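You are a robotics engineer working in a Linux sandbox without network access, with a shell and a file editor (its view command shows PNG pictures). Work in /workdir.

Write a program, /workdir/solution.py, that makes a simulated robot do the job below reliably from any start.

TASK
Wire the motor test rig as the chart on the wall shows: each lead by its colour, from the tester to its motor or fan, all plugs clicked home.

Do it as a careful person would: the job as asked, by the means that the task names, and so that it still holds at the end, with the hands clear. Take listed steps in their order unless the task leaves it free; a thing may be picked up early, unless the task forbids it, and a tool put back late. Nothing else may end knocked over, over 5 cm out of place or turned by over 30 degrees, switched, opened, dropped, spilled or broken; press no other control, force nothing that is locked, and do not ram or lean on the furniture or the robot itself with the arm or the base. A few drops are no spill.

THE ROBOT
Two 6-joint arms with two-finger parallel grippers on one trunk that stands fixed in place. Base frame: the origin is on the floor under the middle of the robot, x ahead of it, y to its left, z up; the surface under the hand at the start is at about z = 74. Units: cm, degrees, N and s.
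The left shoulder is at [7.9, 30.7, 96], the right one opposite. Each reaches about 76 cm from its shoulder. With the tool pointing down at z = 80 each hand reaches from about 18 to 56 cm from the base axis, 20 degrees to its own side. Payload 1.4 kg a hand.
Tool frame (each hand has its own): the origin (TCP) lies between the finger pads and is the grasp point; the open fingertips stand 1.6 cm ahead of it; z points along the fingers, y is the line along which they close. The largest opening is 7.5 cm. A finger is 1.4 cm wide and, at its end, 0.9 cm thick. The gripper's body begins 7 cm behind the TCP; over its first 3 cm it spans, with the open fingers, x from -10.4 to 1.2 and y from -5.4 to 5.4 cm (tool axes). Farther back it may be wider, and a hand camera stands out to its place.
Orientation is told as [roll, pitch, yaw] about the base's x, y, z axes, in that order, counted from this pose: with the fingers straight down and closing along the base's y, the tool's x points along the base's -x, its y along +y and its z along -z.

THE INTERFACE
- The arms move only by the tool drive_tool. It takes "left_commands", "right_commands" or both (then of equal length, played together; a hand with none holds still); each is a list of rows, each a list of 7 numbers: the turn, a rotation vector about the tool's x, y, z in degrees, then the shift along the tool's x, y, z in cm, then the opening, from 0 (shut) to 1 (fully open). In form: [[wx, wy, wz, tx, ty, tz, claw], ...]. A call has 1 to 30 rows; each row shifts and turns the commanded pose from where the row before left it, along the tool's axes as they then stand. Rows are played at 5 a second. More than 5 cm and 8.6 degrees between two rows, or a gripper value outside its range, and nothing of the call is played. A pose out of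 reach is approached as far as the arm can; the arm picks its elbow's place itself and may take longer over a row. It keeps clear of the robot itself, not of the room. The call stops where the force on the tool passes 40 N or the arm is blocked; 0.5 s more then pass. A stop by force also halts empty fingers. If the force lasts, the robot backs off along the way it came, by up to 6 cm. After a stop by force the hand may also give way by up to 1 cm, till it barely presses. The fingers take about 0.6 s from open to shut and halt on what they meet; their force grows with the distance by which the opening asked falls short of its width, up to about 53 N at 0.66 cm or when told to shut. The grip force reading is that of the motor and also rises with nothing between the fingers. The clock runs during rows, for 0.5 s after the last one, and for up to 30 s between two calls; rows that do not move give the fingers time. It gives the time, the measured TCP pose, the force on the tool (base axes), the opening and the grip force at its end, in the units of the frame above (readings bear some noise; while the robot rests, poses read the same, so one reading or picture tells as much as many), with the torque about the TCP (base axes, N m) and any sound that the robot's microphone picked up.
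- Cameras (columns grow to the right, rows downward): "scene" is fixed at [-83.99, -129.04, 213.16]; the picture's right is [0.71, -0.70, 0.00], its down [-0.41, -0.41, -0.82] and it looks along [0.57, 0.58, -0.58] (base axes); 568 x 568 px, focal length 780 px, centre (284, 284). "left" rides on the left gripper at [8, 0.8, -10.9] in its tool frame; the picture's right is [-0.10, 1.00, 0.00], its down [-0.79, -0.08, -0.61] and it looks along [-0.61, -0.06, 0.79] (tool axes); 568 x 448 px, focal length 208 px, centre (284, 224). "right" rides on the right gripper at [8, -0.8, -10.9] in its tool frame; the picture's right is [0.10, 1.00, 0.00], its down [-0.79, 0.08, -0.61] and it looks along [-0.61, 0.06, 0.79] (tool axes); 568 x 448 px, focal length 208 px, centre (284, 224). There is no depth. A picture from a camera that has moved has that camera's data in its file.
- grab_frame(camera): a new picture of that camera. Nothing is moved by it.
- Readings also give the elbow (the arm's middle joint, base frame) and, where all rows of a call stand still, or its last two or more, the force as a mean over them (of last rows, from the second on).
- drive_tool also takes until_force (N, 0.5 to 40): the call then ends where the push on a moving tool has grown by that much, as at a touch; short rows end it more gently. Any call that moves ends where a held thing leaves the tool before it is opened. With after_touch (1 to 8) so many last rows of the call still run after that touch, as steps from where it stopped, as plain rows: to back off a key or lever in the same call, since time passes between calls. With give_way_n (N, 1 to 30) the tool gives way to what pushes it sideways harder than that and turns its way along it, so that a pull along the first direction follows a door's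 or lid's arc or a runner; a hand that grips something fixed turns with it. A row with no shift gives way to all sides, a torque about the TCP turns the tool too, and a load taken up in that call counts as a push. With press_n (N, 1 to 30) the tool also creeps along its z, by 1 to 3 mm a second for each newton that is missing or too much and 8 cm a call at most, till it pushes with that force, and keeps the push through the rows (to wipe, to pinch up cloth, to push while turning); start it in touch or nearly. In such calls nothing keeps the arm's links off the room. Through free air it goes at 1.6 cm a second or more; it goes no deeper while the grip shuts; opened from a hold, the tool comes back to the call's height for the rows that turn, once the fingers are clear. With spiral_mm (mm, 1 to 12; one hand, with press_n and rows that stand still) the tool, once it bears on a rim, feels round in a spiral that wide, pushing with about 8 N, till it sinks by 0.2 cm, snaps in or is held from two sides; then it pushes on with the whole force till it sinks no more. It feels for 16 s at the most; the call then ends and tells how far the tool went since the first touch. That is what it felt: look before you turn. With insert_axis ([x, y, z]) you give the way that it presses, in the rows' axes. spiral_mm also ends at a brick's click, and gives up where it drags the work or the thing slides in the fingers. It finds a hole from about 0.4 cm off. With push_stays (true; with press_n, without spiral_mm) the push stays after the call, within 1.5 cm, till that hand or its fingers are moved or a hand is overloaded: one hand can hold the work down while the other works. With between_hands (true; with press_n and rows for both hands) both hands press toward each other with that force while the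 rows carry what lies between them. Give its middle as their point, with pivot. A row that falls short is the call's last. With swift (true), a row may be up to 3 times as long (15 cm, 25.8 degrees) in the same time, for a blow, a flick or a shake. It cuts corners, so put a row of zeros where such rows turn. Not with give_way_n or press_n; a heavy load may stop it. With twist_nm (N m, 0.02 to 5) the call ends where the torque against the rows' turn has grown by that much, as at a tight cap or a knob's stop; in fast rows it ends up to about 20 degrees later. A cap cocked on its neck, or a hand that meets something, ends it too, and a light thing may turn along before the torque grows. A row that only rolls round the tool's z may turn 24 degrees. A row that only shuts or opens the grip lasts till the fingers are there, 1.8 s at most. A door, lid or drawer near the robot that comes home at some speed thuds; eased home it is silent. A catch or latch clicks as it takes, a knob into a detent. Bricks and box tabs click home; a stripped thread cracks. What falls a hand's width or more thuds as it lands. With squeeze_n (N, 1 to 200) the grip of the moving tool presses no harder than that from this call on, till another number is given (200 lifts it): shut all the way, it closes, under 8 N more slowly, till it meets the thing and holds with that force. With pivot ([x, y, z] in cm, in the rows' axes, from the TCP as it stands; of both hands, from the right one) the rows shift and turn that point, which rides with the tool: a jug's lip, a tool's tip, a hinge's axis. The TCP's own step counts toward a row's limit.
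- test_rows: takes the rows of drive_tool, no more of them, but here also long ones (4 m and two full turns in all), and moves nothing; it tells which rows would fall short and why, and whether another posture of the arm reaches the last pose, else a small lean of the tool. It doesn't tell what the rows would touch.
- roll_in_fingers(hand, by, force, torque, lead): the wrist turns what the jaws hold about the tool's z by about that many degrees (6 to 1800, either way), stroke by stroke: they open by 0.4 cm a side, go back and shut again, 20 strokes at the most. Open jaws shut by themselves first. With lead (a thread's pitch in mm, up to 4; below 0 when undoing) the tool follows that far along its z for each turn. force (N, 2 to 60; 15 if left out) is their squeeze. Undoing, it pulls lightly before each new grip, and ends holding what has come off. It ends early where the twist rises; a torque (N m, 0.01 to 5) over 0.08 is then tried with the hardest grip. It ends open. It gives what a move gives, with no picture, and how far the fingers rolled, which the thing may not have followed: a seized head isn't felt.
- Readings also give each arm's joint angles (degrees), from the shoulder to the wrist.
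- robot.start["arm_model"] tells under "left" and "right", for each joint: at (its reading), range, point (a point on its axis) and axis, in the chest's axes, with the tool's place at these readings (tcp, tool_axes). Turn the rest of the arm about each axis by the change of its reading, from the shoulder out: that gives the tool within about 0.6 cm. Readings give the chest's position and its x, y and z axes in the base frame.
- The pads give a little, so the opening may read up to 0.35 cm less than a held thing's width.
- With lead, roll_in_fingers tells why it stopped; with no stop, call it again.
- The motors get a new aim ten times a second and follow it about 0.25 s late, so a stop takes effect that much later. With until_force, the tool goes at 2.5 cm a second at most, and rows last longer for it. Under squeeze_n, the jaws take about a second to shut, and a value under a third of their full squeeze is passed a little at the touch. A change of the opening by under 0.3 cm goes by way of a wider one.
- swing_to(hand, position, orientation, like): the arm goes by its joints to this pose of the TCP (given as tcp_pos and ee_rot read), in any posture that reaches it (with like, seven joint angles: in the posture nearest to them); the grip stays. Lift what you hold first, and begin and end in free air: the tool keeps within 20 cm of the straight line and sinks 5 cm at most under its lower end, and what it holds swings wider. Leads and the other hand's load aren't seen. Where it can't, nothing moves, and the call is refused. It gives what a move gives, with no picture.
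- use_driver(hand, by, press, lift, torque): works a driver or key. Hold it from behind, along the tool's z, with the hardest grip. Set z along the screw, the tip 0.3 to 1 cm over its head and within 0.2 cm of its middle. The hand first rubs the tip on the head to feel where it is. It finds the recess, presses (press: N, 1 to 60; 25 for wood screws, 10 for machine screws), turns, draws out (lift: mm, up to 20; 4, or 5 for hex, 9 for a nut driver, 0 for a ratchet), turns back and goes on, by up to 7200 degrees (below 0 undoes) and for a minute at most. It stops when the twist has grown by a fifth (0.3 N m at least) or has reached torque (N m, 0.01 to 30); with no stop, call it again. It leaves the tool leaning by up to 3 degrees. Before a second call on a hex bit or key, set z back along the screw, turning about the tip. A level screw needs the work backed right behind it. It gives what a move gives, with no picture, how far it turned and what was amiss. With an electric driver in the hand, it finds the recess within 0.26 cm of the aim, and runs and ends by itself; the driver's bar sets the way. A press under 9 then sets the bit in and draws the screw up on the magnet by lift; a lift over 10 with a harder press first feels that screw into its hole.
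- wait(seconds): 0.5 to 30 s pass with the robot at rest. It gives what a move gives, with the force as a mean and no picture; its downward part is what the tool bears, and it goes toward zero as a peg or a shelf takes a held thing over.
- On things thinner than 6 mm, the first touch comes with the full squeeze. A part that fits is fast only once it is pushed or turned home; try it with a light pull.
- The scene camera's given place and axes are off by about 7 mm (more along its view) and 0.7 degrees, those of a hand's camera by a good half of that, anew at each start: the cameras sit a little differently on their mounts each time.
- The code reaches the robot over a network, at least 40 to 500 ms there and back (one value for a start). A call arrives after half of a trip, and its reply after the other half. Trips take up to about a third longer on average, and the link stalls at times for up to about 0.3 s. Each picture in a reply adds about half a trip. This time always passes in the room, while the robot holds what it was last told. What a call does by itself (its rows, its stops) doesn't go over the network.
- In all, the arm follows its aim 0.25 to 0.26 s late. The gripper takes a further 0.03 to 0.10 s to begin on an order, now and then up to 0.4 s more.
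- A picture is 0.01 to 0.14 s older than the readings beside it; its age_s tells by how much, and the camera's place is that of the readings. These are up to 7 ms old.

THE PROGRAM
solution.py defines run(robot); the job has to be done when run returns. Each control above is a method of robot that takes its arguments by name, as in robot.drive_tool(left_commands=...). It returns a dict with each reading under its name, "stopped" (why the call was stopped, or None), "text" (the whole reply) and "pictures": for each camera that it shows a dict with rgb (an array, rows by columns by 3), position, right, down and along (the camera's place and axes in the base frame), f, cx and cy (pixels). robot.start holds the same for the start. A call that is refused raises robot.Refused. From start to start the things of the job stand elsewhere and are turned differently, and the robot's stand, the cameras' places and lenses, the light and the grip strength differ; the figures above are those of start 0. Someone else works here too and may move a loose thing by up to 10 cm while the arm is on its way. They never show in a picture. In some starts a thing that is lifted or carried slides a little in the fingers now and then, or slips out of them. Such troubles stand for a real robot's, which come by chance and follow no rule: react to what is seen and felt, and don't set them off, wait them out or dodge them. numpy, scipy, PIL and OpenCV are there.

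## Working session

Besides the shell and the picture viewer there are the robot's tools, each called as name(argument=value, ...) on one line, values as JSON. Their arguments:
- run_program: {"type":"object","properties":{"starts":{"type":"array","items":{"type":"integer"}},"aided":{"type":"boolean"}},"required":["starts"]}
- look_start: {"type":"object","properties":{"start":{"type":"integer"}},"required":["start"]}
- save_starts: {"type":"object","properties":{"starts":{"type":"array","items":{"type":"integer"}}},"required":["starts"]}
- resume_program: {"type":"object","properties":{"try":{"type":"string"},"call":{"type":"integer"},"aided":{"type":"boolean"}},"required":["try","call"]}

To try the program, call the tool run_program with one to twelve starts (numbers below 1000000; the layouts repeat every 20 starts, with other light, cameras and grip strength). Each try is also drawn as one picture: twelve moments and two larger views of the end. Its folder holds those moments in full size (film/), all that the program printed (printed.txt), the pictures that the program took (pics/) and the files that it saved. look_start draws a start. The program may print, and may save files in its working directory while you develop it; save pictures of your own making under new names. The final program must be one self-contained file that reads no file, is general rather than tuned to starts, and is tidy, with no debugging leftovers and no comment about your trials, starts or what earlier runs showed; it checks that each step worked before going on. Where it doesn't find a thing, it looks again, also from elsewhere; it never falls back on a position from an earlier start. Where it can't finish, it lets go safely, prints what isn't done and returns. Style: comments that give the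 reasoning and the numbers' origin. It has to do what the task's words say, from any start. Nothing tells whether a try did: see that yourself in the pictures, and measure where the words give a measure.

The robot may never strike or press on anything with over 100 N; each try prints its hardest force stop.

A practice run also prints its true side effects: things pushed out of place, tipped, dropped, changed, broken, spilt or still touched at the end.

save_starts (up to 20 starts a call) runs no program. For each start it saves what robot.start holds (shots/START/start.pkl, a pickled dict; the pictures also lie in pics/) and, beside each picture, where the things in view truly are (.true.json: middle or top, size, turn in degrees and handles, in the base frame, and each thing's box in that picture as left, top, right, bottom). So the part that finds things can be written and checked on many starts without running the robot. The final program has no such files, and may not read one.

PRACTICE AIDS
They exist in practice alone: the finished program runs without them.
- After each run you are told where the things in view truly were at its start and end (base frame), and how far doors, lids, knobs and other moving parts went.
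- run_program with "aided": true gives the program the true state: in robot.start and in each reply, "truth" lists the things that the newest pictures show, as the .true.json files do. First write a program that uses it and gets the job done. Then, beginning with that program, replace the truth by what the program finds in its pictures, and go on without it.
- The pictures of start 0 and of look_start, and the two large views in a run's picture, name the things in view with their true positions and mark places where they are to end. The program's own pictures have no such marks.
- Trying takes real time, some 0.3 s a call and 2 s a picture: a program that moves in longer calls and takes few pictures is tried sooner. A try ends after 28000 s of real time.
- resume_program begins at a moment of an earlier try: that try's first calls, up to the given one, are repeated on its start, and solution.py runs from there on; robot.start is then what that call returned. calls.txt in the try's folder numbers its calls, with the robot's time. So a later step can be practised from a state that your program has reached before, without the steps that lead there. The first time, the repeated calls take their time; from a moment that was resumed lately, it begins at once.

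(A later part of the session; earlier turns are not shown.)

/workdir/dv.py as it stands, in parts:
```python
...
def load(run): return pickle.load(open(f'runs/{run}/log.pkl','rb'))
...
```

```bash
cd /workdir && head -400 src/a_vision.py
```

```text
import heapq
import itertools
from collections import Counter, namedtuple
from functools import lru_cache

import cv2
import numpy as np
from scipy import ndimage
from scipy.spatial import ConvexHull
from scipy.spatial.transform import Rotation

# --------------------------------------------------------------------------
# Poses: 4 x 4 matrices, cm and degrees. "Rig frame": the origin is the middle
# of the tester's Z socket, x goes into the sockets, y to the left, z up.
# --------------------------------------------------------------------------


def pose(xyz=(0, 0, 0), roll=0.0, pitch=0.0, yaw=0.0):
    T = np.eye(4)
    T[:3, :3] = Rotation.from_euler("xyz", [roll, pitch, yaw], degrees=True).as_matrix()
    T[:3, 3] = xyz
    return T


def from_step(step):
    """The pose for a shift (cm) and a rotation vector (degrees)."""
    T = np.eye(4)
    T[:3, :3] = cv2.Rodrigues(np.radians(np.asarray(step[3:], float)))[0]
    T[:3, 3] = step[:3]
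    return T


def to_step(T):
    return np.r_[T[:3, 3], Rotation.from_matrix(T[:3, :3]).as_rotvec(degrees=True)]


def inv(T):
    out = np.eye(4)
    out[:3, :3] = T[:3, :3].T
    out[:3, 3] = -T[:3, 3] @ T[:3, :3]
    return out


def apply(T, points):
    return np.asarray(points, float) @ T[:3, :3].T + T[:3, 3]


def shifted(T, xyz):
    return pose(xyz) @ T


def heading(T):
    return np.degrees(np.arctan2(T[1, 0], T[0, 0]))


def level(T):
    return pose(T[:3, 3], yaw=heading(T))


def dip(T):
    """By how many degrees the x axis points down."""
    return -np.degrees(np.arcsin(T[2, 0]))


def wrap(degrees):
    return (degrees + 180) % 360 - 180


def jacobian(function, x, h=1e-3):
    at = function(x)
    return at, np.array([(function(x + d) - at) / h for d in np.eye(len(x)) * h]).T


def ramp(value, zero, one):
    return np.clip((value - zero) / (one - zero), 0, 1)


DOWN = pose(pitch=180)  # the tool's axes at ee_rot = [0, 0, 0]

# --------------------------------------------------------------------------
# The things of the job
# --------------------------------------------------------------------------

CHANNELS = ("X", "Y", "Z", "E", "FAN")  # the chart's rows, from the top
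COLOURS = ("red", "green", "blue", "yellow", "white")

# The rig is one rigid unit. All ten sockets lie in its front plane (x = 0) at
# one height; these are their y, and the cap height of the label over each.
SOCKETS = {
    ("tester", "X"): (7.41, 1.60), ("tester", "Y"): (3.70, 1.60), ("tester", "Z"): (0.0, 1.60),
    ("tester", "E"): (-3.70, 1.60), ("tester", "FAN"): (-7.41, 1.06),
    ("load", "X"): (22.24, 1.79), ("load", "Y"): (14.78, 1.79), ("load", "Z"): (-14.76, 1.86),
    ("load", "E"): (-21.31, 1.86), ("load", "FAN"): (-27.87, 1.41),
}
LABEL_Z = 2.26  # the labels' middle over the sockets' middle
MAT_Z = -4.05   # the mat that the leads lie on
RIG_TOP = 3.7   # the top of the tester and of the motors' plates
WALL_X = 18.0   # the wall with the chart; only the scale of the chart's picture depends on it

# A plug, in its own frame (x toward the nose, origin in the body's middle).
BODY = (2.2, 1.6, 1.2)
NOSE = (0.8, 1.1, 0.6)
BOOT = 0.9      # the black cone behind the body
CABLE = 0.4     # thickness

# The labels' bold sans letters as outlines, in hundredths of their height.
GLYPHS = {
    "X": [[(74, 0), (49, 40), (23, 0), (1, 0), (36, 53), (4, 100), (26, 100), (49, 65), (71, 100),
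           (93, 100), (62, 53), (96, 0)]],
    "Y": [[(59, 41), (59, 0), (38, 0), (38, 41), (2, 100), (24, 100), (48, 58), (73, 100), (95, 100)]],
    "Z": [[(85, 0), (4, 0), (4, 15), (58, 84), (10, 84), (10, 100), (82, 100), (82, 85), (28, 16), (85, 16)]],
    "E": [[(10, 0), (10, 100), (88, 100), (88, 84), (31, 84), (31, 59), (84, 59), (84, 43), (31, 43),
           (31, 16), (91, 16), (91, 0)]],
    "FAN": [[(31, 84), (31, 53), (82, 53), (82, 37), (31, 37), (31, 0), (10, 0), (10, 100), (83, 100), (83, 84)],
            [(161, 0), (152, 26), (114, 26), (105, 0), (84, 0), (121, 100), (146, 100), (182, 0)],
            [(133, 85), (119, 41), (148, 41)],
            [(256, 0), (214, 75), (214, 0), (195, 0), (195, 100), (219, 100), (262, 25), (262, 100),
             (281, 100), (281, 0)]],
}

# The right hand's open fingers as its camera sees their outline (tool frame);
# the left hand is its mirror image.
FINGER_OUTLINE = [
    [(0.65, 6.21, -5.99), (0.61, 3.68, 1.33)],
    [(0.45, 3.75, 1.46), (-0.72, 3.70, 1.28), (-4.30, 3.91, -2.72)],
    [(0.34, -6.20, -6.78), (0.47, -6.11, -4.98), (0.53, -4.47, -1.20), (0.47, -4.02, 1.58)],
    [(0.32, -3.75, 1.67), (-1.01, -3.70, 0.99), (-3.83, -3.84, -2.34)],
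]
# A hull round one finger (y counted outward from its pad) and round the palm.
FINGER_HULL = [(0.55, 0, 1.7), (-0.9, 0, 1.5), (0.55, 0.35, 1.7), (-0.9, 0.35, 1.5), (0.6, 2.45, -4.9),
               (1.0, 0, -6.8), (-8.0, 0, -6.8), (1.0, 2.6, -6.8), (-8.0, 2.6, -6.8)]
PALM_HULL = list(itertools.product((-10.4, 1.3), (-5.6, 5.6), (-14.0, -6.4)))
OPENING = 7.5


class Solid:
    """A convex body: its corners, faces and edges."""

    def __init__(self, corners, creased=True):
        self.corners = np.array(corners, float)
        hull = ConvexHull(self.corners)
        self.faces = hull.equations
        self.creased = creased
        self.edges = [(*np.delete(triangle, k), i, j)
                      for i, (triangle, neighbours) in enumerate(zip(hull.simplices, hull.neighbors))
                      for k, j in enumerate(neighbours)
                      if j > i and self.faces[i, :3] @ self.faces[j, :3] < 0.9999]

    def hides(self, points, eye):
        a = points @ self.faces[:, :3].T + self.faces[:, 3]
        b = self.faces[:, :3] @ eye + self.faces[:, 3]
        t = a / np.where(abs(a - b) < 1e-9, 1e-9, a - b)
        return np.where(a > b, t, 0).max(1).clip(0) < np.where(a < b, t, 1).min(1).clip(None, 1) - 1e-4


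def block(x0, x1, width, height):
    return Solid(list(itertools.product((x0, x1), (-width / 2, width / 2), (-height / 2, height / 2))))


def cone(x0, r0, x1, r1):
    return Solid([(x, r * np.cos(a), r * np.sin(a)) for x, r in ((x0, r0), (x1, r1))
                  for a in np.arange(12) * np.pi / 6], creased=False)


HALF = BODY[0] / 2
TIP = HALF + NOSE[0]
LYING_Z = MAT_Z + BODY[2] / 2
# The body's rounded edges draw its outline in, most where it meets its own shadow.
PLUG_PARTS = (block(-HALF + 0.01, HALF - 0.01, BODY[1] - 0.03, BODY[2] - 0.1),
              block(HALF, TIP, NOSE[1], NOSE[2]),
              cone(-HALF, 0.37, -HALF - BOOT, 0.26))
PLUG_CORNERS = np.vstack([part.corners for part in PLUG_PARTS])
PLUG_ROOM = block(-HALF - 0.15, TIP + 0.15, BODY[1] + 0.3, BODY[2] + 0.3)
CABLE_START = cone(-HALF - BOOT, 0.3, -HALF - BOOT - 3, 0.5)  # widens, as the cable may bend

# --------------------------------------------------------------------------
# Pictures
# --------------------------------------------------------------------------


class View:
    """A hand camera's picture and that camera's pose `cam` in the rig frame."""

    def __init__(self, picture, cam):
        self.rgb = np.asarray(picture["rgb"])
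        self.f = picture["f"]
        self.centre = np.array([picture["cx"], picture["cy"]]) - 0.5
        self.cam = cam
        self.grey = self.rgb.astype(np.float32).mean(2)
        # The root evens out the contrast of edges in light and in shade.
        self.even = np.sqrt(self.rgb.astype(np.float32) * 255)
        self.free = np.ones(self.grey.shape, np.uint8)  # 0 where the hand is in the way
        self.located = False
        self._likeness = None

    @property
    def eye(self):
        return self.cam[:3, 3]

    def depth(self, points):
        return (np.asarray(points) - self.eye) @ self.cam[:3, 2]

    def pixels(self, points, cam=None):
        cam = self.cam if cam is None else cam
        c = (np.asarray(points) - cam[:3, 3]) @ cam[:3, :3]
        return c[..., :2] / np.maximum(c[..., 2:], 1e-2) * self.f + self.centre

    def inside(self, uv, margin=2):
        h, w = self.grey.shape
        return (uv > margin).all(-1) & (uv < (w - 1 - margin, h - 1 - margin)).all(-1)

    def on_plane(self, uv, axis, level, cam=None):
        """Where the rays through these pixels meet the plane point[axis] = level."""
        cam = self.cam if cam is None else cam
        uv = np.asarray(uv, float)
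        rays = np.concatenate([(uv - self.centre) / self.f, np.ones(uv.shape[:-1] + (1,))], -1) @ cam[:3, :3].T
        along = rays[..., axis:axis + 1]
        return cam[:3, 3] + rays * (level - cam[axis, 3]) / np.where(abs(along) < 1e-6, 1e-6, along)

    def cover(self, points, margin=2):
        hull = cv2.convexHull(self.pixels(points).round().astype(np.int32))
        cv2.fillConvexPoly(self.free, hull, 0)
        cv2.polylines(self.free, [hull], True, 0, 2 * margin)

    def sample(self, image, uv, how=cv2.INTER_CUBIC):
        uv = np.clip(uv, -1e4, 1e4).astype(np.float32)
        return cv2.remap(image, uv[..., 0], uv[..., 1], how, borderMode=cv2.BORDER_REPLICATE)

    def front_patch(self, middle, shape, pitch):
        """A square-on picture of the rig's front plane, and which of it is seen."""
        y, z = np.meshgrid(middle[1] - (np.arange(shape[1]) - (shape[1] - 1) / 2) * pitch,
                           middle[2] - (np.arange(shape[0]) - (shape[0] - 1) / 2) * pitch)
        uv = self.pixels(np.stack([0 * y, y, z], -1))
        return self.sample(self.grey, uv), self.inside(uv) & (self.sample(self.free, uv, cv2.INTER_NEAREST) > 0)

    def front_pixel_size(self, middle):
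        spans = self.pixels(middle + np.array([[0, 0.1, 0], [0, 0, 0.1]])) - self.pixels(middle)
        return 0.1 / np.sqrt(abs(np.linalg.det(spans)) + 1e-6)

    @property
    def likeness(self):
        """For each lead colour, and for "dark", how much each pixel looks like it (0 to 1).

        Colours go by ratios of channels, which shade leaves alone; the limits lie between
        the leads' dyes and the nearest other thing (the wooden board, the blue-grey mat).
        White and dark go by the brightness against the surroundings."""
        if self._likeness is None:
            rgb = self.rgb.astype(np.float32) + 4
            r, g, b = cv2.split(rgb)
            low, high = rgb.min(2), rgb.max(2)

            def around(a):
                small = cv2.resize(a, None, fx=0.25, fy=0.25, interpolation=cv2.INTER_AREA)
                return cv2.resize(cv2.medianBlur(small.clip(1, 255).astype(np.uint8), 25), a.shape[::-1])

            self._likeness = {
                "red": ramp(1 - np.maximum(g, b) / r, 0.4, 0.6),
                "green": ramp(1 - np.maximum(r, b) / g, 0.1, 0.25),
                "blue": ramp(1 - np.maximum(r, g) / b, 0.24, 0.4),
                "yellow": ramp(1 - b / np.minimum(r, g), 0.42, 0.65) * ramp(g / r, 0.55, 0.65),
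                "white": ramp(low / around(low), 1.15, 1.5) * ramp(low / high, 0.6, 0.7),
                "dark": ramp(high / around(high), 0.75, 0.5),
            }
        return self._likeness


def robust_fit(misses, start, spread, weights, scale, group=1):
    """Least squares with a prior (zero mean, covariance `spread`) in which misses beyond
    `scale` count less and less. Gives the result, its covariance and each miss's weight."""
    x, prior = np.array(start, float), np.linalg.inv(spread)
    trust = np.ones(len(weights))
    for round_ in range(5):
        r, J = jacobian(misses, x)
        if round_:
            trust = np.repeat(1 / (1 + (r.reshape(-1, group) ** 2).sum(1) / scale ** 2), group)
        w = weights * trust
        information = J.T @ (J * w[:, None]) + prior
        x -= np.linalg.solve(information, J.T @ (w * r) + prior @ x)
    return x, np.linalg.inv(information), trust[::group]


def find_edges(view, ends, reach):
    """For short lines in the picture, the nearest strong edge within `reach` pixels across
    each: a point on it, the line's normal and how clear the edge is (0 to 1)."""
    along = ends[:, 1] - ends[:, 0]
    normal = along[:, ::-1] * [1, -1] / np.linalg.norm(along, axis=1, keepdims=True)
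    across = np.arange(-reach - 1, reach + 1.01, 0.5)
    uv = (ends[:, None, None, 0] + np.linspace(0, 1, 5)[:, None, None] * along[:, None, None]
          + across[:, None] * normal[:, None, None])
    profile = view.sample(view.even, uv.reshape(-1, len(across), 2)).reshape(len(ends), 5, -1, 3).mean(1)
    slope = np.linalg.norm(profile[:, 2:] - profile[:, :-2], axis=2)
    across, mid = across[2:-2], slope[:, 1:-1]
    score = ((mid >= slope[:, :-2]) & (mid >= slope[:, 2:])) * np.sqrt(mid) * np.exp(-0.5 * (across / reach) ** 2)
    k, i = score.argmax(1), np.arange(len(ends))
    a, b, c = slope[i, k], slope[i, k + 1], slope[i, k + 2]
    offset = np.clip(across[k] + 0.25 * (a - c) / np.minimum(a - 2 * b + c, -1e-6), -reach, reach)
    clear = b / (b + 8) * (score.max(1) > 0) * view.inside(ends.mean(1))  # 8: a few times the grain
    return ends.mean(1) + normal * offset[:, None], normal, clear


def split(a, b, count):
    """An edge in `count` pieces, without its ends, where other edges blur in."""
    t = np.linspace(0.08, 0.92, count + 1)[:, None]
    points = np.asarray(a) * (1 - t) + np.asarray(b) * t
    return np.stack([points[:-1], points[1:]], 1)


# --------------------------------------------------------------------------
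# Where the camera is: on the hand (by the fingers), to the rig (by the labels)
# --------------------------------------------------------------------------


def find_mount(view, mirror):
    """The camera's true pose in the tool frame from the open fingers' outline, or None.
    Here view.cam is the given pose in the tool frame."""
    given = view.cam
    lines = [np.array(line) * [1, mirror, 1] for line in FINGER_OUTLINE]
    pieces = np.vstack([split(a, b, max(2, int(np.linalg.norm(view.pixels(a) - view.pixels(b)) / 7)))
                        for line in lines for a, b in zip(line, line[1:])])
    middles = pieces.mean(1)
    along = np.diff(view.pixels(pieces), axis=1)[:, 0]
    normal = along[:, ::-1] * [1, -1] / np.linalg.norm(along, axis=1, keepdims=True)
    smooth = cv2.GaussianBlur(view.even.mean(2), (0, 0), 1.2)
    slopes = np.dstack([cv2.Sobel(smooth, -1, 1, 0), cv2.Sobel(smooth, -1, 0, 1)]) / 8
    # The mount is off by some 4 mm: try shifts up to three times that.
    shifts = np.array(list(itertools.product(np.arange(-1.2, 1.21, 0.08), repeat=3)))
    found = view.sample(slopes, view.pixels(middles - shifts[:, None]), cv2.INTER_LINEAR)
    best = shifts[np.minimum(abs((found * normal).sum(2)), 6).mean(1).argmax()]
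    x = np.r_[best @ given[:3, :3], 0, 0, 0]
    for reach in (3, 2, 1.5):
        uv, normal, clear = find_edges(view, view.pixels(pieces, given @ from_step(x)), reach)
        x, _, trust = robust_fit(lambda s: ((view.pixels(middles, given @ from_step(s)) - uv) * normal).sum(1),
                                 x, np.diag([0.35] * 3 + [0.3] * 3) ** 2, clear / 0.5 ** 2, 0.8)
    return given @ from_step(x) if (clear * trust).mean() > 0.35 else None


PRINT_PITCH = 0.06  # cm per pixel of the drawn labels, about what the camera resolves close up


def rectangle(width, height):
    return np.array([(-1, -1), (1, -1), (1, 1), (-1, 1)]) * (width / 2, height / 2)


def outlines(socket, part):
    """What is printed at a socket, about the middle of that part: its "label", its "mouth"
    (a light frame on the dark tester, a dark slot on the light plates) or "both"."""
    if part == "mouth":
        return [rectangle(1.23, 0.72)] + ([rectangle(1.35, 0.84)] if socket[0] == "tester" else [])
    if part == "label":
        strokes = [np.array(stroke, float) for stroke in GLYPHS[socket[1]]]
        middle = (np.vstack(strokes).min(0) + np.vstack(strokes).max(0)) / 2
        return [(stroke - middle) / 100 * SOCKETS[socket][1] for stroke in strokes]
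    return ([o + (0, LABEL_Z - PART_Z["both"]) for o in outlines(socket, "label")]
            + [o - (0, PART_Z["both"]) for o in outlines(socket, "mouth")])


PART_Z = {"mouth": 0.0, "label": LABEL_Z, "both": 1.3}


@lru_cache(maxsize=None)
def drawing(socket, part, blur):
    shapes = outlines(socket, part)
    half = np.abs(np.vstack(shapes)).max(0) + 0.33
    if part == "both":
        half[0] = max(half[0], 1.6)
    w, h = (2 * np.round(half / PRINT_PITCH / 2).astype(int) * 2 + 1).tolist()
    fine = np.zeros((6 * h, 6 * w), np.uint8)
    cv2.fillPoly(fine, [np.round((s * (1, -1) / PRINT_PITCH * 6 + (3 * w - 0.5, 3 * h - 0.5)) * 16).astype(np.int32)
                        for s in shapes], 255, shift=4)
    ink = cv2.resize(fine.astype(np.float32) / 255, (w, h), interpolation=cv2.INTER_AREA)
    return cv2.GaussianBlur(ink, (0, 0), blur / PRINT_PITCH) * (1 if socket[0] == "tester" else -1)


def print_at(view, socket, part, softness):
    """A part's middle, the size of a pixel there and its drawing, blurred to match."""
    middle = np.array([0, SOCKETS[socket][0], PART_Z[part]])
    if view.depth(middle) < 4 or not view.inside(view.pixels(middle)):
        return None
    size = view.front_pixel_size(middle)
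    return middle, size, drawing(socket, part, round(float(np.clip(softness * size, 0.03, 0.3)), 2))


def rough_marks(view, reach):
    """Each label's best match within `reach` cm of where it is expected, as
    (pixel, true place, weight), without those that disagree with most others."""
    found = []
    for socket in SOCKETS:
        seen = print_at(view, socket, "both", 0.9)
        if seen is None:
            continue
        middle, _, model = seen
        model, pitch = model[::2, ::2], 2 * PRINT_PITCH
        n = int(reach / pitch)
        patch, _ = view.front_patch(middle, np.add(model.shape, 2 * n), pitch)
        _, match, _, (j, i) = cv2.minMaxLoc(cv2.matchTemplate(patch, model, cv2.TM_CCOEFF_NORMED))
        if match > 0.6:
            found.append((middle, np.array([0, n - j, n - i]) * pitch))
    # A wrong camera pose shifts the labels by an amount that changes evenly along the rig.
    agreed = []
    for (m0, d0), (m1, d1) in itertools.combinations(found, 2):
```

```bash
cd /workdir && tail -n +401 src/a_vision.py
```

```text
        slope = (d1 - d0) / (m1[1] - m0[1])
        fits = [(m, d) for m, d in found if np.linalg.norm(d0 + slope * (m[1] - m0[1]) - d) < 0.4 + 0.15 * reach]
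        if np.linalg.norm(slope) < 0.1 + 0.03 * reach and len(fits) > len(agreed):
            agreed = fits
    return [(view.pixels(m + d), m, np.eye(2) / 0.15) for m, d in agreed]


def exact_marks(view, filled):
    """The same to a fraction of a pixel, for each label and empty socket: the patch is
    explained by the drawing, its slopes (the shift), its blur and an uneven light."""
    marks = []
    for socket, part in itertools.product(SOCKETS, ("label", "mouth")):
        seen = None if part == "mouth" and socket in filled else print_at(view, socket, part, 0.65)
        if seen is None:
            continue
        middle, size, model = seen
        patch, ok = view.front_patch(middle, model.shape, PRINT_PITCH)
        if ok.mean() < 0.3 or model[ok].std() < 0.5 * model.std():
            continue
        down, right = np.gradient(model, PRINT_PITCH)
        rows, columns = np.indices(model.shape) * PRINT_PITCH
        A = np.stack([model, right, down, cv2.Laplacian(model, -1), 1 + 0 * model, rows, columns], -1)[ok]
        w = np.ones(len(A))
        for _ in range(3):
            normal = A.T @ (A * w[:, None]) + 1e-6 * np.eye(7)
            x = np.linalg.solve(normal, A.T @ (patch[ok] * w))
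            rest = patch[ok] - A @ x
            w = 1 / (1 + (rest / (3.7 * np.median(abs(rest)) + 0.03 * abs(x[0]) + 1e-3)) ** 2)
        if x[0] <= 0 or (A[:, :3] @ x[:3]).std() < 1.3 * rest.std():
            continue  # covered by a cable, or drowned in a reflection
        # Some six camera pixels share their noise; a twelfth of a pixel remains at best.
        spread = (np.linalg.inv(normal)[1:3, 1:3] * 6 * (rest.std() / x[0] * size / PRINT_PITCH) ** 2
                  + np.eye(2) * (size / 12) ** 2)
        marks.append((view.pixels(middle + [0, *x[1:3] / x[0]]), middle,
                      np.linalg.cholesky(np.linalg.inv(spread)).T))
    return marks


def locate(view, spread, reach, filled=(), start=(0,) * 6):
    """Corrects view.cam by the rig's labels. `spread` is the covariance of its error.
    Gives the correction, its covariance and the number of marks that agree, or None."""
    expected, x = view.cam, np.array(start, float)
    stages = [lambda r=r: rough_marks(view, r) for r in ([reach, 1.0] if reach > 1 else [reach])]
    for stage in stages + [lambda: exact_marks(view, filled)] * 3:
        view.cam = expected @ from_step(x)
        marks = stage()
        if len(marks) < 2:
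            continue
        uv, places, weights = map(np.array, zip(*marks))

        def misses(step):
            off = view.on_plane(uv, 0, 0.0, expected @ from_step(step)) - places
            return np.einsum("nij,nj->ni", weights, off[:, 1:]).ravel()

        x, left, trust = robust_fit(misses, x, spread, np.ones(2 * len(marks)), 2.5, group=2)
    agreeing = int((trust > 0.4).sum()) if len(marks) >= 2 else 0
    view.located = agreeing >= 3 and agreeing >= 0.6 * len(marks)
    view.cam = expected @ from_step(x) if view.located else expected
    return (x, left, agreeing) if view.located else None


# --------------------------------------------------------------------------
# Plugs
# --------------------------------------------------------------------------


def plug_edges(view, T):
    """The pieces of a plug's edges that show from this camera, in the plug's frame."""
    eye, seen = apply(inv(T), view.eye), []
    for part in PLUG_PARTS:
        facing = part.faces[:, :3] @ eye + part.faces[:, 3] > 0
        pieces = [np.zeros((0, 2, 3))]
        for a, b, i, j in part.edges:
            if facing[i] != facing[j] or (facing[i] and part.creased):
                length = np.linalg.norm(np.diff(view.pixels(apply(T, part.corners[[a, b]])), axis=0))
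                # A crease shows at the middle of the rounding, inside the sharp corner.
                inward = 0.025 * (part.faces[i, :3] + part.faces[j, :3]) * (facing[i] == facing[j])
                if length > 1.5:
                    pieces.append(split(*(part.corners[[a, b]] - inward), int(np.clip(round(length / 4), 1, 12))))
        pieces = np.vstack(pieces)
        for other in PLUG_PARTS + (CABLE_START,):
            if other is not part:
                pieces = pieces[~(other.hides(pieces[:, 0], eye) | other.hides(pieces[:, 1], eye))]
        seen.append(pieces)
    return np.vstack(seen)


def fit_plug(view, T, spread, start=(0,) * 6):
    """Moves a plug's pose till its edges lie on the picture's. `spread` tells how far it
    may go (cm and degrees, own axes). Gives the pose and the share of edges that fit."""
    x = np.array(start, float)
    for reach in (2.5, 2, 1.5):
        now = T @ from_step(x)
        pieces = plug_edges(view, now)
        if len(pieces) < 6:
            return T, 0.0
        uv, normal, clear = find_edges(view, view.pixels(apply(now, pieces)), reach)
        middles = pieces.mean(1)
        x, _, trust = robust_fit(lambda s: ((view.pixels(apply(T @ from_step(s), middles)) - uv) * normal).sum(1),
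                                 x, np.diag(np.square(spread)), clear / 0.4 ** 2, 0.35 * reach)
    return T @ from_step(x), float((clear * trust).mean())


def colour_misfit(view, colour, T, slack=0):
    """How badly the picture shows a body of this colour with a white nose and a black boot
    at pose T (0: perfectly, 1: nothing there), at the best shift within `slack` pixels;
    and the pixel that the plug's middle then has."""
    middle = view.pixels(T[:3, 3])
    ring = 0.3 * view.f / max(view.depth(T[:3, 3]), 3)  # a rim round the plug must be free of it
    half = int(min(np.abs(view.pixels(apply(T, PLUG_CORNERS)) - middle).max() + ring, 90)) + 2
    size, white = 2 * half + 1, 255 * (colour == "white")
    model, weight = np.zeros((3 * size, 3 * size, 3), np.uint8), np.zeros((3 * size, 3 * size), np.uint8)
    body, nose, boot = PLUG_PARTS
    parts = [(nose, (white, 255, 0)), (body, (255, white, 0)), (boot, (0, 0, 255))]
    for part, paint in parts[::-1 if apply(inv(T), view.eye)[0] > 0 else 1]:
        corners = (view.pixels(apply(T, part.corners)) - middle + half + 0.5) * 3 - 0.5
        hull = cv2.convexHull(np.round(corners.clip(-2000, 2000) * 4).astype(np.int32))
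        cv2.fillConvexPoly(model, hull, paint, shift=2)
        cv2.fillConvexPoly(weight, hull, 255, shift=2)
        cv2.polylines(weight, [hull], True, 255, max(1, int(6 * ring)), shift=2)
    model, weight = (cv2.resize(a, (size, size), interpolation=cv2.INTER_AREA).astype(np.float32) / 255
                     for a in (model, weight))
    weight = weight[..., None] * np.float32([1, 0.6, 0.6])
    patch = np.dstack([cv2.getRectSubPix(view.likeness[name], (size + 2 * slack,) * 2, tuple(middle.tolist()))
                       for name in (colour, "white", "dark")])
    misfit = 1 + (cv2.matchTemplate(patch * patch, weight, cv2.TM_CCORR)
                  - 2 * cv2.matchTemplate(patch, weight * model, cv2.TM_CCORR)) / (weight * model * model).sum()
    least, _, at, _ = cv2.minMaxLoc(misfit)
    return least, middle + at - slack


class Plug:
    """A plug as seen: its colour, pose and how well it matched (good from about 0.2 up)."""

    def __init__(self, colour, T, score):
        self.colour, self.T, self.score = colour, T, score

    @property
    def place(self):
        return self.T[:3, 3]

    @property
    def on_side(self):
        return abs(self.T[2, 1]) > abs(self.T[2, 2])


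def find_plugs(view, colour, near=None, within=4.0):
    """The plugs of this colour that lie on the bench, the clearest first."""
    ground = view.on_plane(np.dstack(np.indices(view.grey.shape)[::-1]), 2, LYING_Z)
    depth = view.depth(ground)
    bench = (depth > 3) & (depth < 55) & (ground[..., 0] < 0.5) & (ground[..., 0] > -45) & (view.free > 0)
    # Plugs are where the colour is thicker than a cable (radius 0.2) can be.
    blob = ((view.likeness[colour] > 0.5) & bench).astype(np.uint8)
    radius = cv2.distanceTransform(blob, cv2.DIST_L2, 5) * depth / view.f
    cores, count = ndimage.label(radius > 0.42)
    plugs = []
    for core in (cores == k for k in range(1, count + 1)):
        place = np.average(ground[core], 0, radius[core] ** 4)
        if radius[core].max() > 1.8 or (near is not None and np.linalg.norm((place - near)[:2]) > within):
            continue
        slack, best = int(0.8 * view.f / view.depth(place)) + 1, None
        for roll, height in ((0, BODY[2]), (90, BODY[1])):
            misfit, uv, yaw = min(((*colour_misfit(view, colour, pose(place, roll, 0, yaw), slack), yaw)
                                   for yaw in range(0, 360, 15)), key=lambda tried: tried[0])
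            if misfit > 0.7:
                continue
            T = pose(view.on_plane(uv, 2, MAT_Z + height / 2), roll, 0, yaw)
            T, fit = fit_plug(view, T, [0.6, 0.6, 0.6, 3, 12, 3] if roll else [0.6, 0.6, 0.6, 3, 3, 12])
            plug = Plug(colour, T, fit - colour_misfit(view, colour, T)[0])
            if best is None or plug.score > best.score:
                best = plug
        if best and best.score > 0 and view.inside(view.pixels(best.place), 6):
            plugs.append(best)
    return distinct(plugs, 1.4)


def distinct(plugs, apart):
    """The plugs by falling score, without those that repeat a better one."""
    plugs = sorted(plugs, key=lambda plug: -plug.score)
    return [plug for k, plug in enumerate(plugs)
            if all(np.linalg.norm(plug.place - better.place) > apart for better in plugs[:k])]


def follow_plug(view, plug, spread):
    """A plug that was seen a moment ago, in a new view; None if it is gone. In the hand's
    shadow white looks like any grey, so that plug is known by its edges alone."""
    _, uv = colour_misfit(view, plug.colour, plug.T, int(0.6 * view.f / view.depth(plug.place)) + 1)
    ray = np.r_[(uv - view.centre) / view.f, 1]
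    centred = shifted(plug.T, apply(view.cam, ray * view.depth(plug.place)) - plug.place)
    T, fit = max((fit_plug(view, plug.T, spread, to_step(inv(plug.T) @ start)) for start in (plug.T, centred)),
                 key=lambda result: result[1])
    coloured = plug.colour == "white" or colour_share(view, plug.colour, T) > 0.25
    return Plug(plug.colour, T, fit) if fit > 0.3 and coloured else None


def colour_share(view, colour, T):
    """How much of the body's outline at pose T is filled with this colour."""
    inner = np.array(list(itertools.product(np.linspace(-0.42, 0.42, 5), repeat=3))) * BODY
    return view.sample(view.likeness[colour], view.pixels(apply(T, inner))[None], cv2.INTER_LINEAR).mean()


# --------------------------------------------------------------------------
# Cables
# --------------------------------------------------------------------------


class Bench:
    """The bench from above, each place from the nearest view: where each lead's cable shows."""

    PITCH = 0.1
    PLACES = np.stack(np.meshgrid(np.arange(-34, -0.5, PITCH), np.arange(-46, 48, PITCH), MAT_Z + CABLE / 2,
                                  indexing="ij"), -1)[:, :, 0]
    # A thin cable blurs with the mat, but the way in which it shifts the mat's colour stays.
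    # These are its angles in the plane of (red - green, yellow - blue).
    HUES = {"red": (-20, 45), "yellow": (50, 105), "green": (120, 190), "blue": (210, 285)}

    def __init__(self, views, plugs):
        self.views, self.plugs = views, plugs
        self.masks = {colour: np.zeros(self.PLACES.shape[:2], np.uint8) for colour in COLOURS}
        nearest = np.full(self.PLACES.shape[:2], 45.0)  # farther off, a cable is under two pixels wide
        for view in views:
            uv, distance = view.pixels(self.PLACES), np.linalg.norm(self.PLACES - view.eye, axis=2)
            better = (distance < nearest) & view.inside(uv) & (view.sample(view.free, uv, cv2.INTER_NEAREST) > 0)
            nearest[better] = distance[better]
            rgb = view.sample(view.rgb, uv, cv2.INTER_LINEAR)
            r, g, b = cv2.split(np.log((rgb + 8.0) / (cv2.medianBlur(rgb, 39) + 8.0)))  # 39: over twice a plug
            shift = r - g + 1j * ((r + g) / 2 - b)
            strength = {colour: abs(shift) * ((np.angle(shift, deg=True) - low) % 360 < high - low)
                        for colour, (low, high) in self.HUES.items()}
            strength["white"] = 1.7 * np.min([r, g, b], 0)
            for plug in plugs:
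                for colour, part in ((plug.colour, PLUG_ROOM), ("white", PLUG_PARTS[1])):
                    outline = view.on_plane(view.pixels(apply(plug.T, part.corners)), 2, MAT_Z + CABLE / 2)
                    hull = cv2.convexHull(np.array(self.cells(outline)[::-1], np.int32).T.copy())
                    cv2.fillConvexPoly(strength[colour], hull, 0)
                    cv2.polylines(strength[colour], [hull], True, 0, 4)
            for colour, s in strength.items():  # half the peak is where a blurred line truly ends
                self.masks[colour][better] = ((s > 0.22) & (s > 0.45 * cv2.dilate(s, np.ones((7, 7)))))[better]
        self.seen = nearest < 45

    def cells(self, points):
        cells = np.round((points - self.PLACES[0, 0])[:, :2] / self.PITCH).astype(int)
        return tuple(cells.clip(0, np.subtract(self.PLACES.shape[:2], 1)).T)

    def taken(self, points, colours=COLOURS):
        """The share of these places on the bench that leads of these colours take up."""
        return np.max([self.masks[colour][self.cells(points)] for colour in colours], 0).mean()

    def hanging(self, points, colours):
        """The same for places in the air, by the nearest view that shows most of them."""
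        for view in sorted(self.views, key=lambda view: np.linalg.norm(view.eye - points.mean(0))):
            uv = view.pixels(points)[None]
            seen = view.inside(uv) & (view.sample(view.free, uv, cv2.INTER_NEAREST) > 0)
            if colours and seen.mean() > 0.7:
                return np.max([view.sample(view.likeness[c], uv, cv2.INTER_LINEAR) > 0.3 for c in colours], 0)[seen].mean()
        return 0.0

    def pieces(self, colour):
        """The parts of a lead's cable, without specks."""
        labels, count = ndimage.label(self.masks[colour], np.ones((3, 3)))
        sizes = np.bincount(labels.ravel()) * self.PITCH ** 2
        return [(labels == k).astype(np.uint8) for k in range(1, count + 1) if sizes[k] > 0.6]

    def stacked(self):
        """(upper, lower) for leads that cross: the upper one shows in a break of the lower."""
        disc = cv2.getStructuringElement(cv2.MORPH_ELLIPSE, (2 * round(1.1 / self.PITCH) + 1,) * 2)
        pieces, shown = {colour: self.pieces(colour) for colour in COLOURS}, Counter()
        for lower in COLOURS:
            breaks = sum(cv2.dilate(piece, disc) for piece in pieces[lower]) > 1
            for upper in set(COLOURS) - {lower}:
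                shown[upper, lower] = np.sum(breaks * sum(pieces[upper])) * self.PITCH ** 2
        return {pair for pair, size in shown.items() if size > 0.15 + shown[pair[::-1]]}

    def cable(self, colour):
        """Poses along a lead's cable, a centimetre apart, with x along it and toward the rig."""
        points = self.PLACES[sum(self.pieces(colour), 0 * self.masks[colour]) > 0]
        found = []
        for point in points[::7]:
            near = points[np.linalg.norm(points - point, axis=1) < 1.3]
            (across, along), axes = np.linalg.eigh(np.cov(near[:, :2].T) if len(near) > 5 else np.eye(2))
            middle = near.mean(0)
            if across < 0.05 and along > 0.4 and all(np.linalg.norm(middle - T[:3, 3]) > 1 for T in found):
                found.append(pose(middle, yaw=np.degrees(np.arctan(axes[1, 1] / (axes[0, 1] or 1e-9)))))
        return found


# --------------------------------------------------------------------------
# The chart
# --------------------------------------------------------------------------


def read_chart(view):
    """The lead colour of each of the chart's rows, or None.

    Each row has a level bar in its lead's colour, with a caption over it, from the tester's
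    socket to the load of the same name. The four dyed bars are found by colour. The white one
    fills the gap that they leave in the even spacing; with no gap it is the last if a caption
    stands under the lowest dyed bar, else the first."""
    step = 0.15
    y, z = np.meshgrid(np.arange(40, -40, -step), np.arange(42, -8, -step))
    uv = view.pixels(np.stack([0 * y + WALL_X, y, z], -1))
    seen = view.inside(uv) & (view.on_plane(uv, 0, 0.0)[..., 2] > RIG_TOP)  # lower rays show the rig
    dyed = [colour for colour in COLOURS if colour != "white"]
    bars = np.array([cv2.blur(view.sample(view.likeness[colour], uv, cv2.INTER_LINEAR) * seen, (7, 3))
                     for colour in dyed])
    columns = np.flatnonzero((bars.max(1) > 0.25).all(0))
    if len(columns) * step < 8:  # less might miss the captions
        return None
    rows = bars.argmax(1)[:, columns]
    middle = np.median(rows, 1)
    gaps = np.diff(np.sort(middle))
    spacing = np.median(gaps)
    if not 2 < spacing * step < 7 or abs(gaps / spacing - np.round(gaps / spacing)).max() > 0.25:
        return None
    slots = np.round((middle - middle.min()) / spacing).astype(int)
    if slots.max() == 3:
        strokes = cv2.blur(abs(cv2.Sobel(view.sample(view.grey, uv), -1, 1, 0)), (1, 5))
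        lettering = strokes[(rows + round(0.55 * spacing)).clip(0, len(z) - 1), columns].mean(1)
        share = lettering[slots == 3][0] / np.median(lettering[slots < 3])
        if 0.35 < share < 0.55:
            return None
        slots += share < 0.5
    if slots.max() > 4 or len(set(slots)) < 4:
        return None
    named = dict(zip(slots, dyed))
    return {channel: named.get(slot, "white") for slot, channel in enumerate(CHANNELS)}
```

```bash
cd /workdir && cat ld.py && cat p1.py && ls shots/0 shots/0/pics | head -20 && python3 - <<'E'
import json,glob,numpy as np
for s in range(20):
    t={}
    for f in glob.glob(f'shots/{s}/pics/*.true.json'):
        d=json.load(open(f))
        d=d['things'] if isinstance(d,dict) and 'things' in d else d
        for x in d:
            t[(x['name'],tuple(np.round(x.get('centre',x.get('top',[0])),1)))]=x
    if s==0: print([k for k in t])
    out=[]
    for c in ('green','yellow','white','red','blue'):
        ps=sorted([x for k,x in t.items() if k[0]==c+' plug'],key=lambda x:-x['centre'][1])
        out.append(c[0]+':'+' '.join('(%.0f,%.0f,%.0f)'%(x['centre'][0]-50.9,x['centre'][1]-1.23,(x['yaw']+90+180)%360-180) for x in ps))
    print(s,' '.join(out))
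E
```

```text
exec(open('src/a_vision.py').read()); exec(open('src/b_arm.py').read()); exec(open('src/c_job.py').read())
from dv import *
import glob,os
np.set_printoptions(suppress=True, linewidth=200, precision=2)
def views(run):
    L=load(run); out=[]
    for side in ('left','right'):
        pics=sorted(glob.glob(f'runs/{run}/pics/*_{side}.png'),key=lambda f:int(os.path.basename(f).split('_')[0]))[1:]
        G=[l for l in L if l['name']=='grab_frame' and l['kw']['camera']==side]
        for f,g in zip(pics,G):
            if 'cam' in g: out.append((g['n'],f,g))
    return sorted(out,key=lambda a:a[0])
def mkview(f,g):
    j=json.load(open(f[:-4]+'.json')) if os.path.exists(f[:-4]+'.json') else {}
    v=View(dict(rgb=np.array(Image.open(f).convert('RGB')),f=g.get('f',j.get('f',207.9)),cx=g.get('cx',284),cy=g.get('cy',224)),g['cam']); tool=g['tool']
    for s in (1, -1): v.cover(apply(tool, (np.array(FINGER_HULL) + (0, g['width'] / 2, 0)) * (1, s, 1)))
    v.cover(apply(tool,PALM_HULL)); v.located=g['located']
    return v
exec(open('ld.py').read())
import time
chart={'X': 'red', 'Y': 'green', 'Z': 'blue', 'E': 'yellow', 'FAN': 'white'}
for s in range(20):
    tr=json.load(open(glob.glob(f'shots/{s}/pics/*scene.true.json')[0]))
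    tr=tr if isinstance(tr,list) else tr.get('things',tr)
    P={}
    for f in glob.glob(f'shots/{s}/pics/*.true.json'):
        t=json.load(open(f)); t=t if isinstance(t,list) else t['things']
        for a in t:
            if 'plug' in a['name']: P.setdefault(a['name'].split()[0],set()).add(tuple(a['centre']))
    off=np.mean([p[1] for c in P for p in P[c]])+2
    leads={c:Lead((min(p[1]-off for p in P[c]),max(p[1]-off for p in P[c])),sorted(SOCKETS[k][0] for k in SOCKETS if chart[k[1]]==c),False,False,0) for c in P}
    done=[];out=[];t0=time.time();tt=None
    txt=' '.join('%s%.0f'%(c[0],np.mean(l.lying)) for c,l in sorted(leads.items(),key=lambda a:-a[1].lying[0]))
    while leads and len(out)<12:
        c,y=first_move(leads,done,set()); tt=tt or time.time()-t0; out.append(c[0].upper() if y is None else f'{c[0]}>{y}')
        if y is None: done.append(leads.pop(c).lane)
        else: leads[c]=leads[c]._replace(lying=(y-2.6,y+2.6))
    print(s,txt,'|',' '.join(out),'%.1fs'%tt)
shots/0:
pics
start.pkl

shots/0/pics:
000_left.json
000_left.png
000_left.true.json
000_right.json
000_right.png
000_right.true.json
000_scene.json
000_scene.png
000_scene.true.json
[('red lead', (np.float64(28.6), np.float64(-24.0), np.float64(74.4))), ('red plug', (np.float64(37.9), np.float64(-19.1), np.float64(74.6))), ('red plug', (np.float64(40.2), np.float64(-25.1), np.float64(74.6))), ('green lead', (np.float64(26.5), np.float64(14.6), np.float64(74.3))), ('green plug', (np.float64(37.4), np.float64(14.2), np.float64(74.6))), ('green plug', (np.float64(36.0), np.float64(9.2), np.float64(74.6))), ('blue lead', (np.float64(28.0), np.float64(-28.3), np.float64(74.4))), ('blue plug', (np.float64(38.4), np.float64(-31.3), np.float64(74.6))), ('blue plug', (np.float64(36.1), np.float64(-35.8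), np.float64(74.6))), ('yellow lead', (np.float64(36.0), np.float64(-1.2), np.float64(74.3))), ('yellow plug', (np.float64(46.1), np.float64(3.4), np.float64(74.6))), ('yellow plug', (np.float64(46.7), np.float64(-1.8), np.float64(74.6))), ('white lead', (np.float64(34.0), np.float64(-8.9), np.float64(74.4))), ('white plug', (np.float64(44.5), np.float64(-9.0), np.float64(74.6))), ('white plug', (np.float64(44.2), np.float64(-13.3), np.float64(74.6)))]
0 g:(-14,13,-16) (-15,8,-16) y:(-5,2,11) (-4,-3,11) w:(-6,-10,-16) (-7,-15,-16) r:(-13,-20,7) (-11,-26,6) b:(-12,-33,-30) (-15,-37,-29)
1 g:(-8,28,27) (-7,23,24) y:(-6,18,6) (-6,13,3) w:(-12,2,36) (-9,-2,36) r:(-15,-10,33) (-12,-14,33) b:(-6,-13,6) (-5,-18,6)
2 g:(-7,26,-28) (-9,22,-28) y:(-6,10,19) (-5,6,19) w:(-10,4,11) (-10,-1,11) r:(-6,-10,4) (-6,-15,4) b:(-14,-12,8) (-13,-17,10)
3 g:(-11,13,20) (-9,8,21) y:(-9,1,-19) (-12,-4,-17) w:(-16,-7,-5) (-17,-12,-5) r:(-18,-17,32) (-16,-22,32) b:(-18,-33,1) (-18,-38,1)
4 g:(-6,29,10) (-5,24,10) y:(-5,14,-30) (-7,9,-30) w:(-6,4,-27) (-8,-1,-27) r:(-6,-12,19) (-4,-16,20) b:(-13,-17,8) (-13,-22,5)
5 g:(-25,16,-2) (-26,10,-1) y:(-8,16,-4) (-9,11,-4) w:(-10,7,-11) (-11,2,-11) r:(-15,-8,9) (-15,-13,8) b:(-10,-21,-21) (-11,-26,-23)
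6 g:(-12,16,4) (-12,12,10) y:(-11,6,-23) (-13,1,-23) w:(-11,-5,-17) (-13,-10,-12) r:(-19,-5,8) (-19,-11,5) b:(-15,-28,12) (-14,-33,12)
7 g:(-12,24,15) (-10,19,15) y:(-16,8,-27) (-18,4,-27) w:(-13,-1,3) (-12,-6,3) r:(-11,-13,-7) (-12,-18,-7) b:(-19,-23,-27) (-21,-27,-27)
8 g:(-17,5,20) (-16,0,20) y:(-6,8,14) (-5,3,14) w:(-4,-6,-15) (-5,-11,-15) r:(-14,-17,27) (-11,-22,32) b:(-15,-27,-7) (-16,-32,-4)
9 g:(-13,22,22) (-11,17,21) y:(-10,13,3) (-9,8,1) w:(-5,-9,4) (-5,-15,4) r:(-13,-9,22) (-11,-14,24) b:(-12,-22,-14) (-13,-27,-16)
10 g:(-12,23,-8) (-13,18,-8) y:(-13,13,-9) (-14,8,-9) w:(-11,-1,17) (-10,-6,19) r:(-14,-11,-35) (-17,-16,-38) b:(-10,-17,-13) (-11,-22,-13)
11 g:(-16,22,-12) (-17,17,-11) y:(-10,11,-21) (-12,6,-20) w:(-5,-4,-6) (-6,-10,-6) r:(-12,-11,0) (-12,-16,0) b:(-8,-21,2) (-8,-26,2)
12 g:(-12,22,-16) (-14,17,-16) y:(-10,6,8) (-9,1,7) w:(-8,-3,-4) (-9,-8,-4) r:(-11,-14,-22) (-13,-19,-22) b:(-16,-28,-38) (-19,-32,-38)
13 g:(-21,15,-22) (-23,10,-22) y:(-15,11,4) (-14,5,4) w:(-16,-3,11) (-15,-9,11) r:(-18,-18,20) (-16,-23,20) b:(-25,-30,-33) (-28,-35,-33)
14 g:(-8,29,9) (-7,24,9) y:(-10,11,9) (-10,5,9) w:(-7,1,-3) (-7,-5,-3) r:(-4,-12,-9) (-5,-17,-9) b:(-9,-25,-7)
15 g:(-12,23,5) (-12,18,5) y:(-18,7,11) (-18,1,7) w:(-12,-2,-22) (-14,-7,-21) r:(-10,-15,-36) (-13,-20,-36) b:(-17,-26,-21) (-19,-31,-21)
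16 g:(-11,23,-24) (-13,18,-24) y:(-11,14,-10) (-12,9,-10) w:(-6,1,13) (-7,-4,13) r:(-6,-9,-1) (-7,-13,-4) b:(-12,-17,-14) (-13,-22,-18)
17 g:(-24,22,-5) (-24,16,-5) y:(-17,15,18) (-16,10,18) w:(-16,3,7) (-15,-2,7) r:(-16,-10,18) (-14,-15,18) b:(-15,-25,16) (-14,-30,16)
18 g:(-14,24,20) (-12,19,20) y:(-11,11,10) (-10,6,10) w:(-4,2,7) (-4,-3,7) r:(-15,-1,-10) (-16,-6,-11) b:(-12,-12,-9) (-13,-17,-9)
19 g:(-19,23,-9) (-20,18,-9) y:(-15,10,-31) (-18,6,-31) w:(-9,7,5) (-8,2,5) r:(-14,-8,6) (-13,-13,6) b:(-24,-13,-10) (-25,-18,-10)
```

```bash
cd /workdir && ls runs; for d in runs/0*; do echo -n "$d "; grep -E "^rig" $d/printed.txt | cut -c1-100; echo; done 2>/dev/null | grep rig; cat sv.py; cat dv.py | head -40; python3 - <<'E'
import json,glob,pickle
d=json.load(open('/workdir/shots/5/pics/000_scene.true.json'))
print(d if len(str(d))<2500 else str(d)[:2500])
E
```

```text
002_start1
003_start1
004_start10
004_start4
005_start1
006_start1
007_start1
008_start1
009_start1
010_start1
011_start1
012_start1
012_start2
012_start4
013_start1
013_start2
013_start4
014_start2
014_start4
runs/003_start1 right_tcp_pos: [35.02, -14.89, 91.99]
right_ee_rot: [0.2, -29.8, 0.0]
right_wrist_force: [1.8, 2.4, 1.5]
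right_ft_torque: [-0.01, 0.07, -0.02]
right_width: 7.49
right_grasp_force: 0.0
right_joint angles: [31.5, -1.3, 0.0, 121.5, 33.7, 104.9, 28.0]
right_elbow: [7.23, -29.33, 122.68]
right joints allow a turn about the tool's z of: [90.0, -150.0]
runs/010_start1 rig [52.53  0.63 78.05 -0.36] real 35 cpu 6
runs/011_start1 rig [52.42  0.5  77.91 -0.58] real 1451 cpu 334
runs/012_start1 rig [52.44  0.95 78.13 -0.06] real 30 cpu 8
runs/012_start2 rig [50.29  2.09 78.08  1.25] real 30 cpu 9
runs/012_start4 rig [50.95  1.03 78.07 -0.17] real 28 cpu 9
runs/013_start1 rig [52.33  0.41 77.86 -0.67] real 2618 cpu 712
runs/013_start2 rig [49.78  2.83 78.54  2.17] real 1505 cpu 352
runs/013_start4 rig [50.41  1.51 78.17  0.89] real 1376 cpu 332
runs/014_start2 rig [49.21  2.47 78.56  1.71] real 591 cpu 63
runs/014_start4 rig [50.06  1.5  78.37  0.69] real 585 cpu 65
# usage: sv.py run crop scale n1 n2 ... : show looks, upright
import sys
exec(open('ld.py').read())
run,crop,sc=sys.argv[1:4]; ns=list(map(int,sys.argv[4:])); sc=float(sc)
V={n:(f,g) for n,f,g in views(run)}
ims=[]
for n in ns:
    f,g=V[n]; im=np.array(Image.open(f).convert('RGB'))
    if crop!='-':
        x0,y0,x1,y1=map(int,crop.split(',')); im=im[y0:y1,x0:x1]
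    im=up(im[::-1,::-1],sc); cv2.putText(im,str(n),(3,14),0,0.5,(255,255,0),1); ims.append(im)
save(tile(ims,max(1,1600//ims[0].shape[1])))
import pickle,numpy as np,cv2,json
from PIL import Image
from scipy.spatial.transform import Rotation as Rot
def load(run): return pickle.load(open(f'runs/{run}/log.pkl','rb'))
def camR(p): return np.array([p['right'],p['down'],p['along']],float).T
def proj(p,X):
    c=(np.asarray(X,float)-p['position'])@camR(p)
    return np.stack([p['cx']+p['f']*c[...,0]/c[...,2],p['cy']+p['f']*c[...,1]/c[...,2]],-1)
def save(im,n='a'): Image.fromarray(np.clip(im,0,255).astype(np.uint8)).save(f'view/{n}.png')
def up(im,k): return cv2.resize(np.ascontiguousarray(im),None,fx=k,fy=k,interpolation=cv2.INTER_CUBIC)
def tile(ims,cols):
    h=max(i.shape[0] for i in ims); w=max(i.shape[1] for i in ims)
    ims=[np.pad(i,((0,h-i.shape[0]),(0,w-i.shape[1]),(0,0))) for i in ims]
    while len(ims)%cols: ims.append(np.zeros_like(ims[0]))
    return np.vstack([np.hstack(ims[i:i+cols]) for i in range(0,len(ims),cols)])
{'time_s': 0.0, 'things': [{'name': 'red lead', 'centre': [25.1, -10.8, 74.3], 'corners': [[17.7, -10.3, 74.2], [18.0, -13.6, 74.2], [34.2, -12.1, 74.6], [33.7, -7.1, 74.6]], 'top_z': 74.6, 'box': [210, 370, 307, 430]}, {'name': 'red plug', 'centre': [35.5, -6.8, 74.6], 'size': [1.6, 1.2, 3.9], 'yaw': -81.0, 'tilt': 90, 'foot_top_z': [74.0, 75.2], 'box': [291, 360, 312, 374]}, {'name': 'red plug', 'centre': [35.9, -11.9, 74.6], 'size': [1.6, 1.2, 3.9], 'yaw': -82.0, 'tilt': 90, 'foot_top_z': [74.0, 75.2], 'box': [306, 378, 328, 393]}, {'name': 'green lead', 'centre': [15.1, 14.6, 74.1], 'corners': [[8.1, 12.8, 73.4], [23.7, 11.6, 74.6], [24.1, 17.0, 74.7], [8.7, 16.8, 73.4]], 'top_z': 74.7, 'box': [181, 306, 202, 330]}, {'name': 'green plug', 'centre':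 [25.9, 16.9, 74.6], 'size': [1.6, 1.2, 3.9], 'yaw': -92.0, 'tilt': 88, 'foot_top_z': [74.0, 75.3], 'box': [196, 300, 216, 311]}, {'name': 'green plug', 'centre': [25.4, 11.5, 74.6], 'size': [1.6, 1.2, 3.9], 'yaw': -91.0, 'tilt': 90, 'foot_top_z': [74.0, 75.2], 'box': [201, 316, 223, 327]}, {'name': 'blue lead', 'centre': [30.4, -19.0, 74.3], 'corners': [[23.2, -18.9, 74.2], [38.3, -24.5, 74.6], [39.2, -19.3, 74.6], [24.6, -14.9, 74.2]], 'top_z': 74.6, 'box': [252, 410, 369, 448]}, {'name': 'blue plug', 'centre': [40.9, -20.0, 74.6], 'size': [1.6, 1.2, 3.9], 'yaw': -111.0, 'tilt': 90, 'foot_top_z': [74.0, 75.2], 'box': [356, 404, 383, 417]}, {'name': 'blue plug', 'centre': [39.9, -25.2, 74.6], 'size': [1.6, 1.2, 3.9], 'yaw': -113.0, 'tilt': 90, 'foot_top_z': [74.0, 75.2], 'box': [369, 430, 396, 444]}, {'name': 'yellow lead', 'centre': [31.7, 15.6, 74.3], 'corners': [[24.8, 13.8, 74.2], [40.5, 12.4, 74.6], [40.7, 17.6, 74.6], [24.6, 17.9, 74.2]], 'top_z': 74.6, 'box': [196, 287, 283, 318]}, {'name': 'yellow plug', 'centre': [42.5, 17.5, 74.6], 'size': [1.6, 1.2, 3.9], 'yaw': -94.0, 'tilt': 90, 'foot_top_z': [74.0, 75.2], 'box': [274, 282, 292, 292]}, {'name': 'yellow plug', 'centre': [42.3, 12.3, 74.6], 'size': [1.6, 1.2, 3.9], 'yaw': -94.0, 'tilt': 90, 'foot_top_z': [74.0, 75.2], 'box': [283, 294, 302, 305]}, {'name': 'white lead', 'centre': [30.3, 7.1, 74.3], 'corners': [[23.2, 6.0, 74.2], [38.6, 3.2, 74.6], [39.6, 8.3, 74.6], [24.1, 10.0, 74.2]], 'top_z': 74.6, 'box': [202, 313, 293, 345]}, {'name': 'white plug', 'centre': [41.3, 8.0, 74.6], 'size': [1.6, 1.2, 3.9], 'yaw': -101.0, 'tilt': 90, 'foot_top_z': [74.0, 75.2], 'box': [286, 307, 307, 318]}, {'name': 'white plug', 'centre': [40.3, 2.9, 74.6], 'size'
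```

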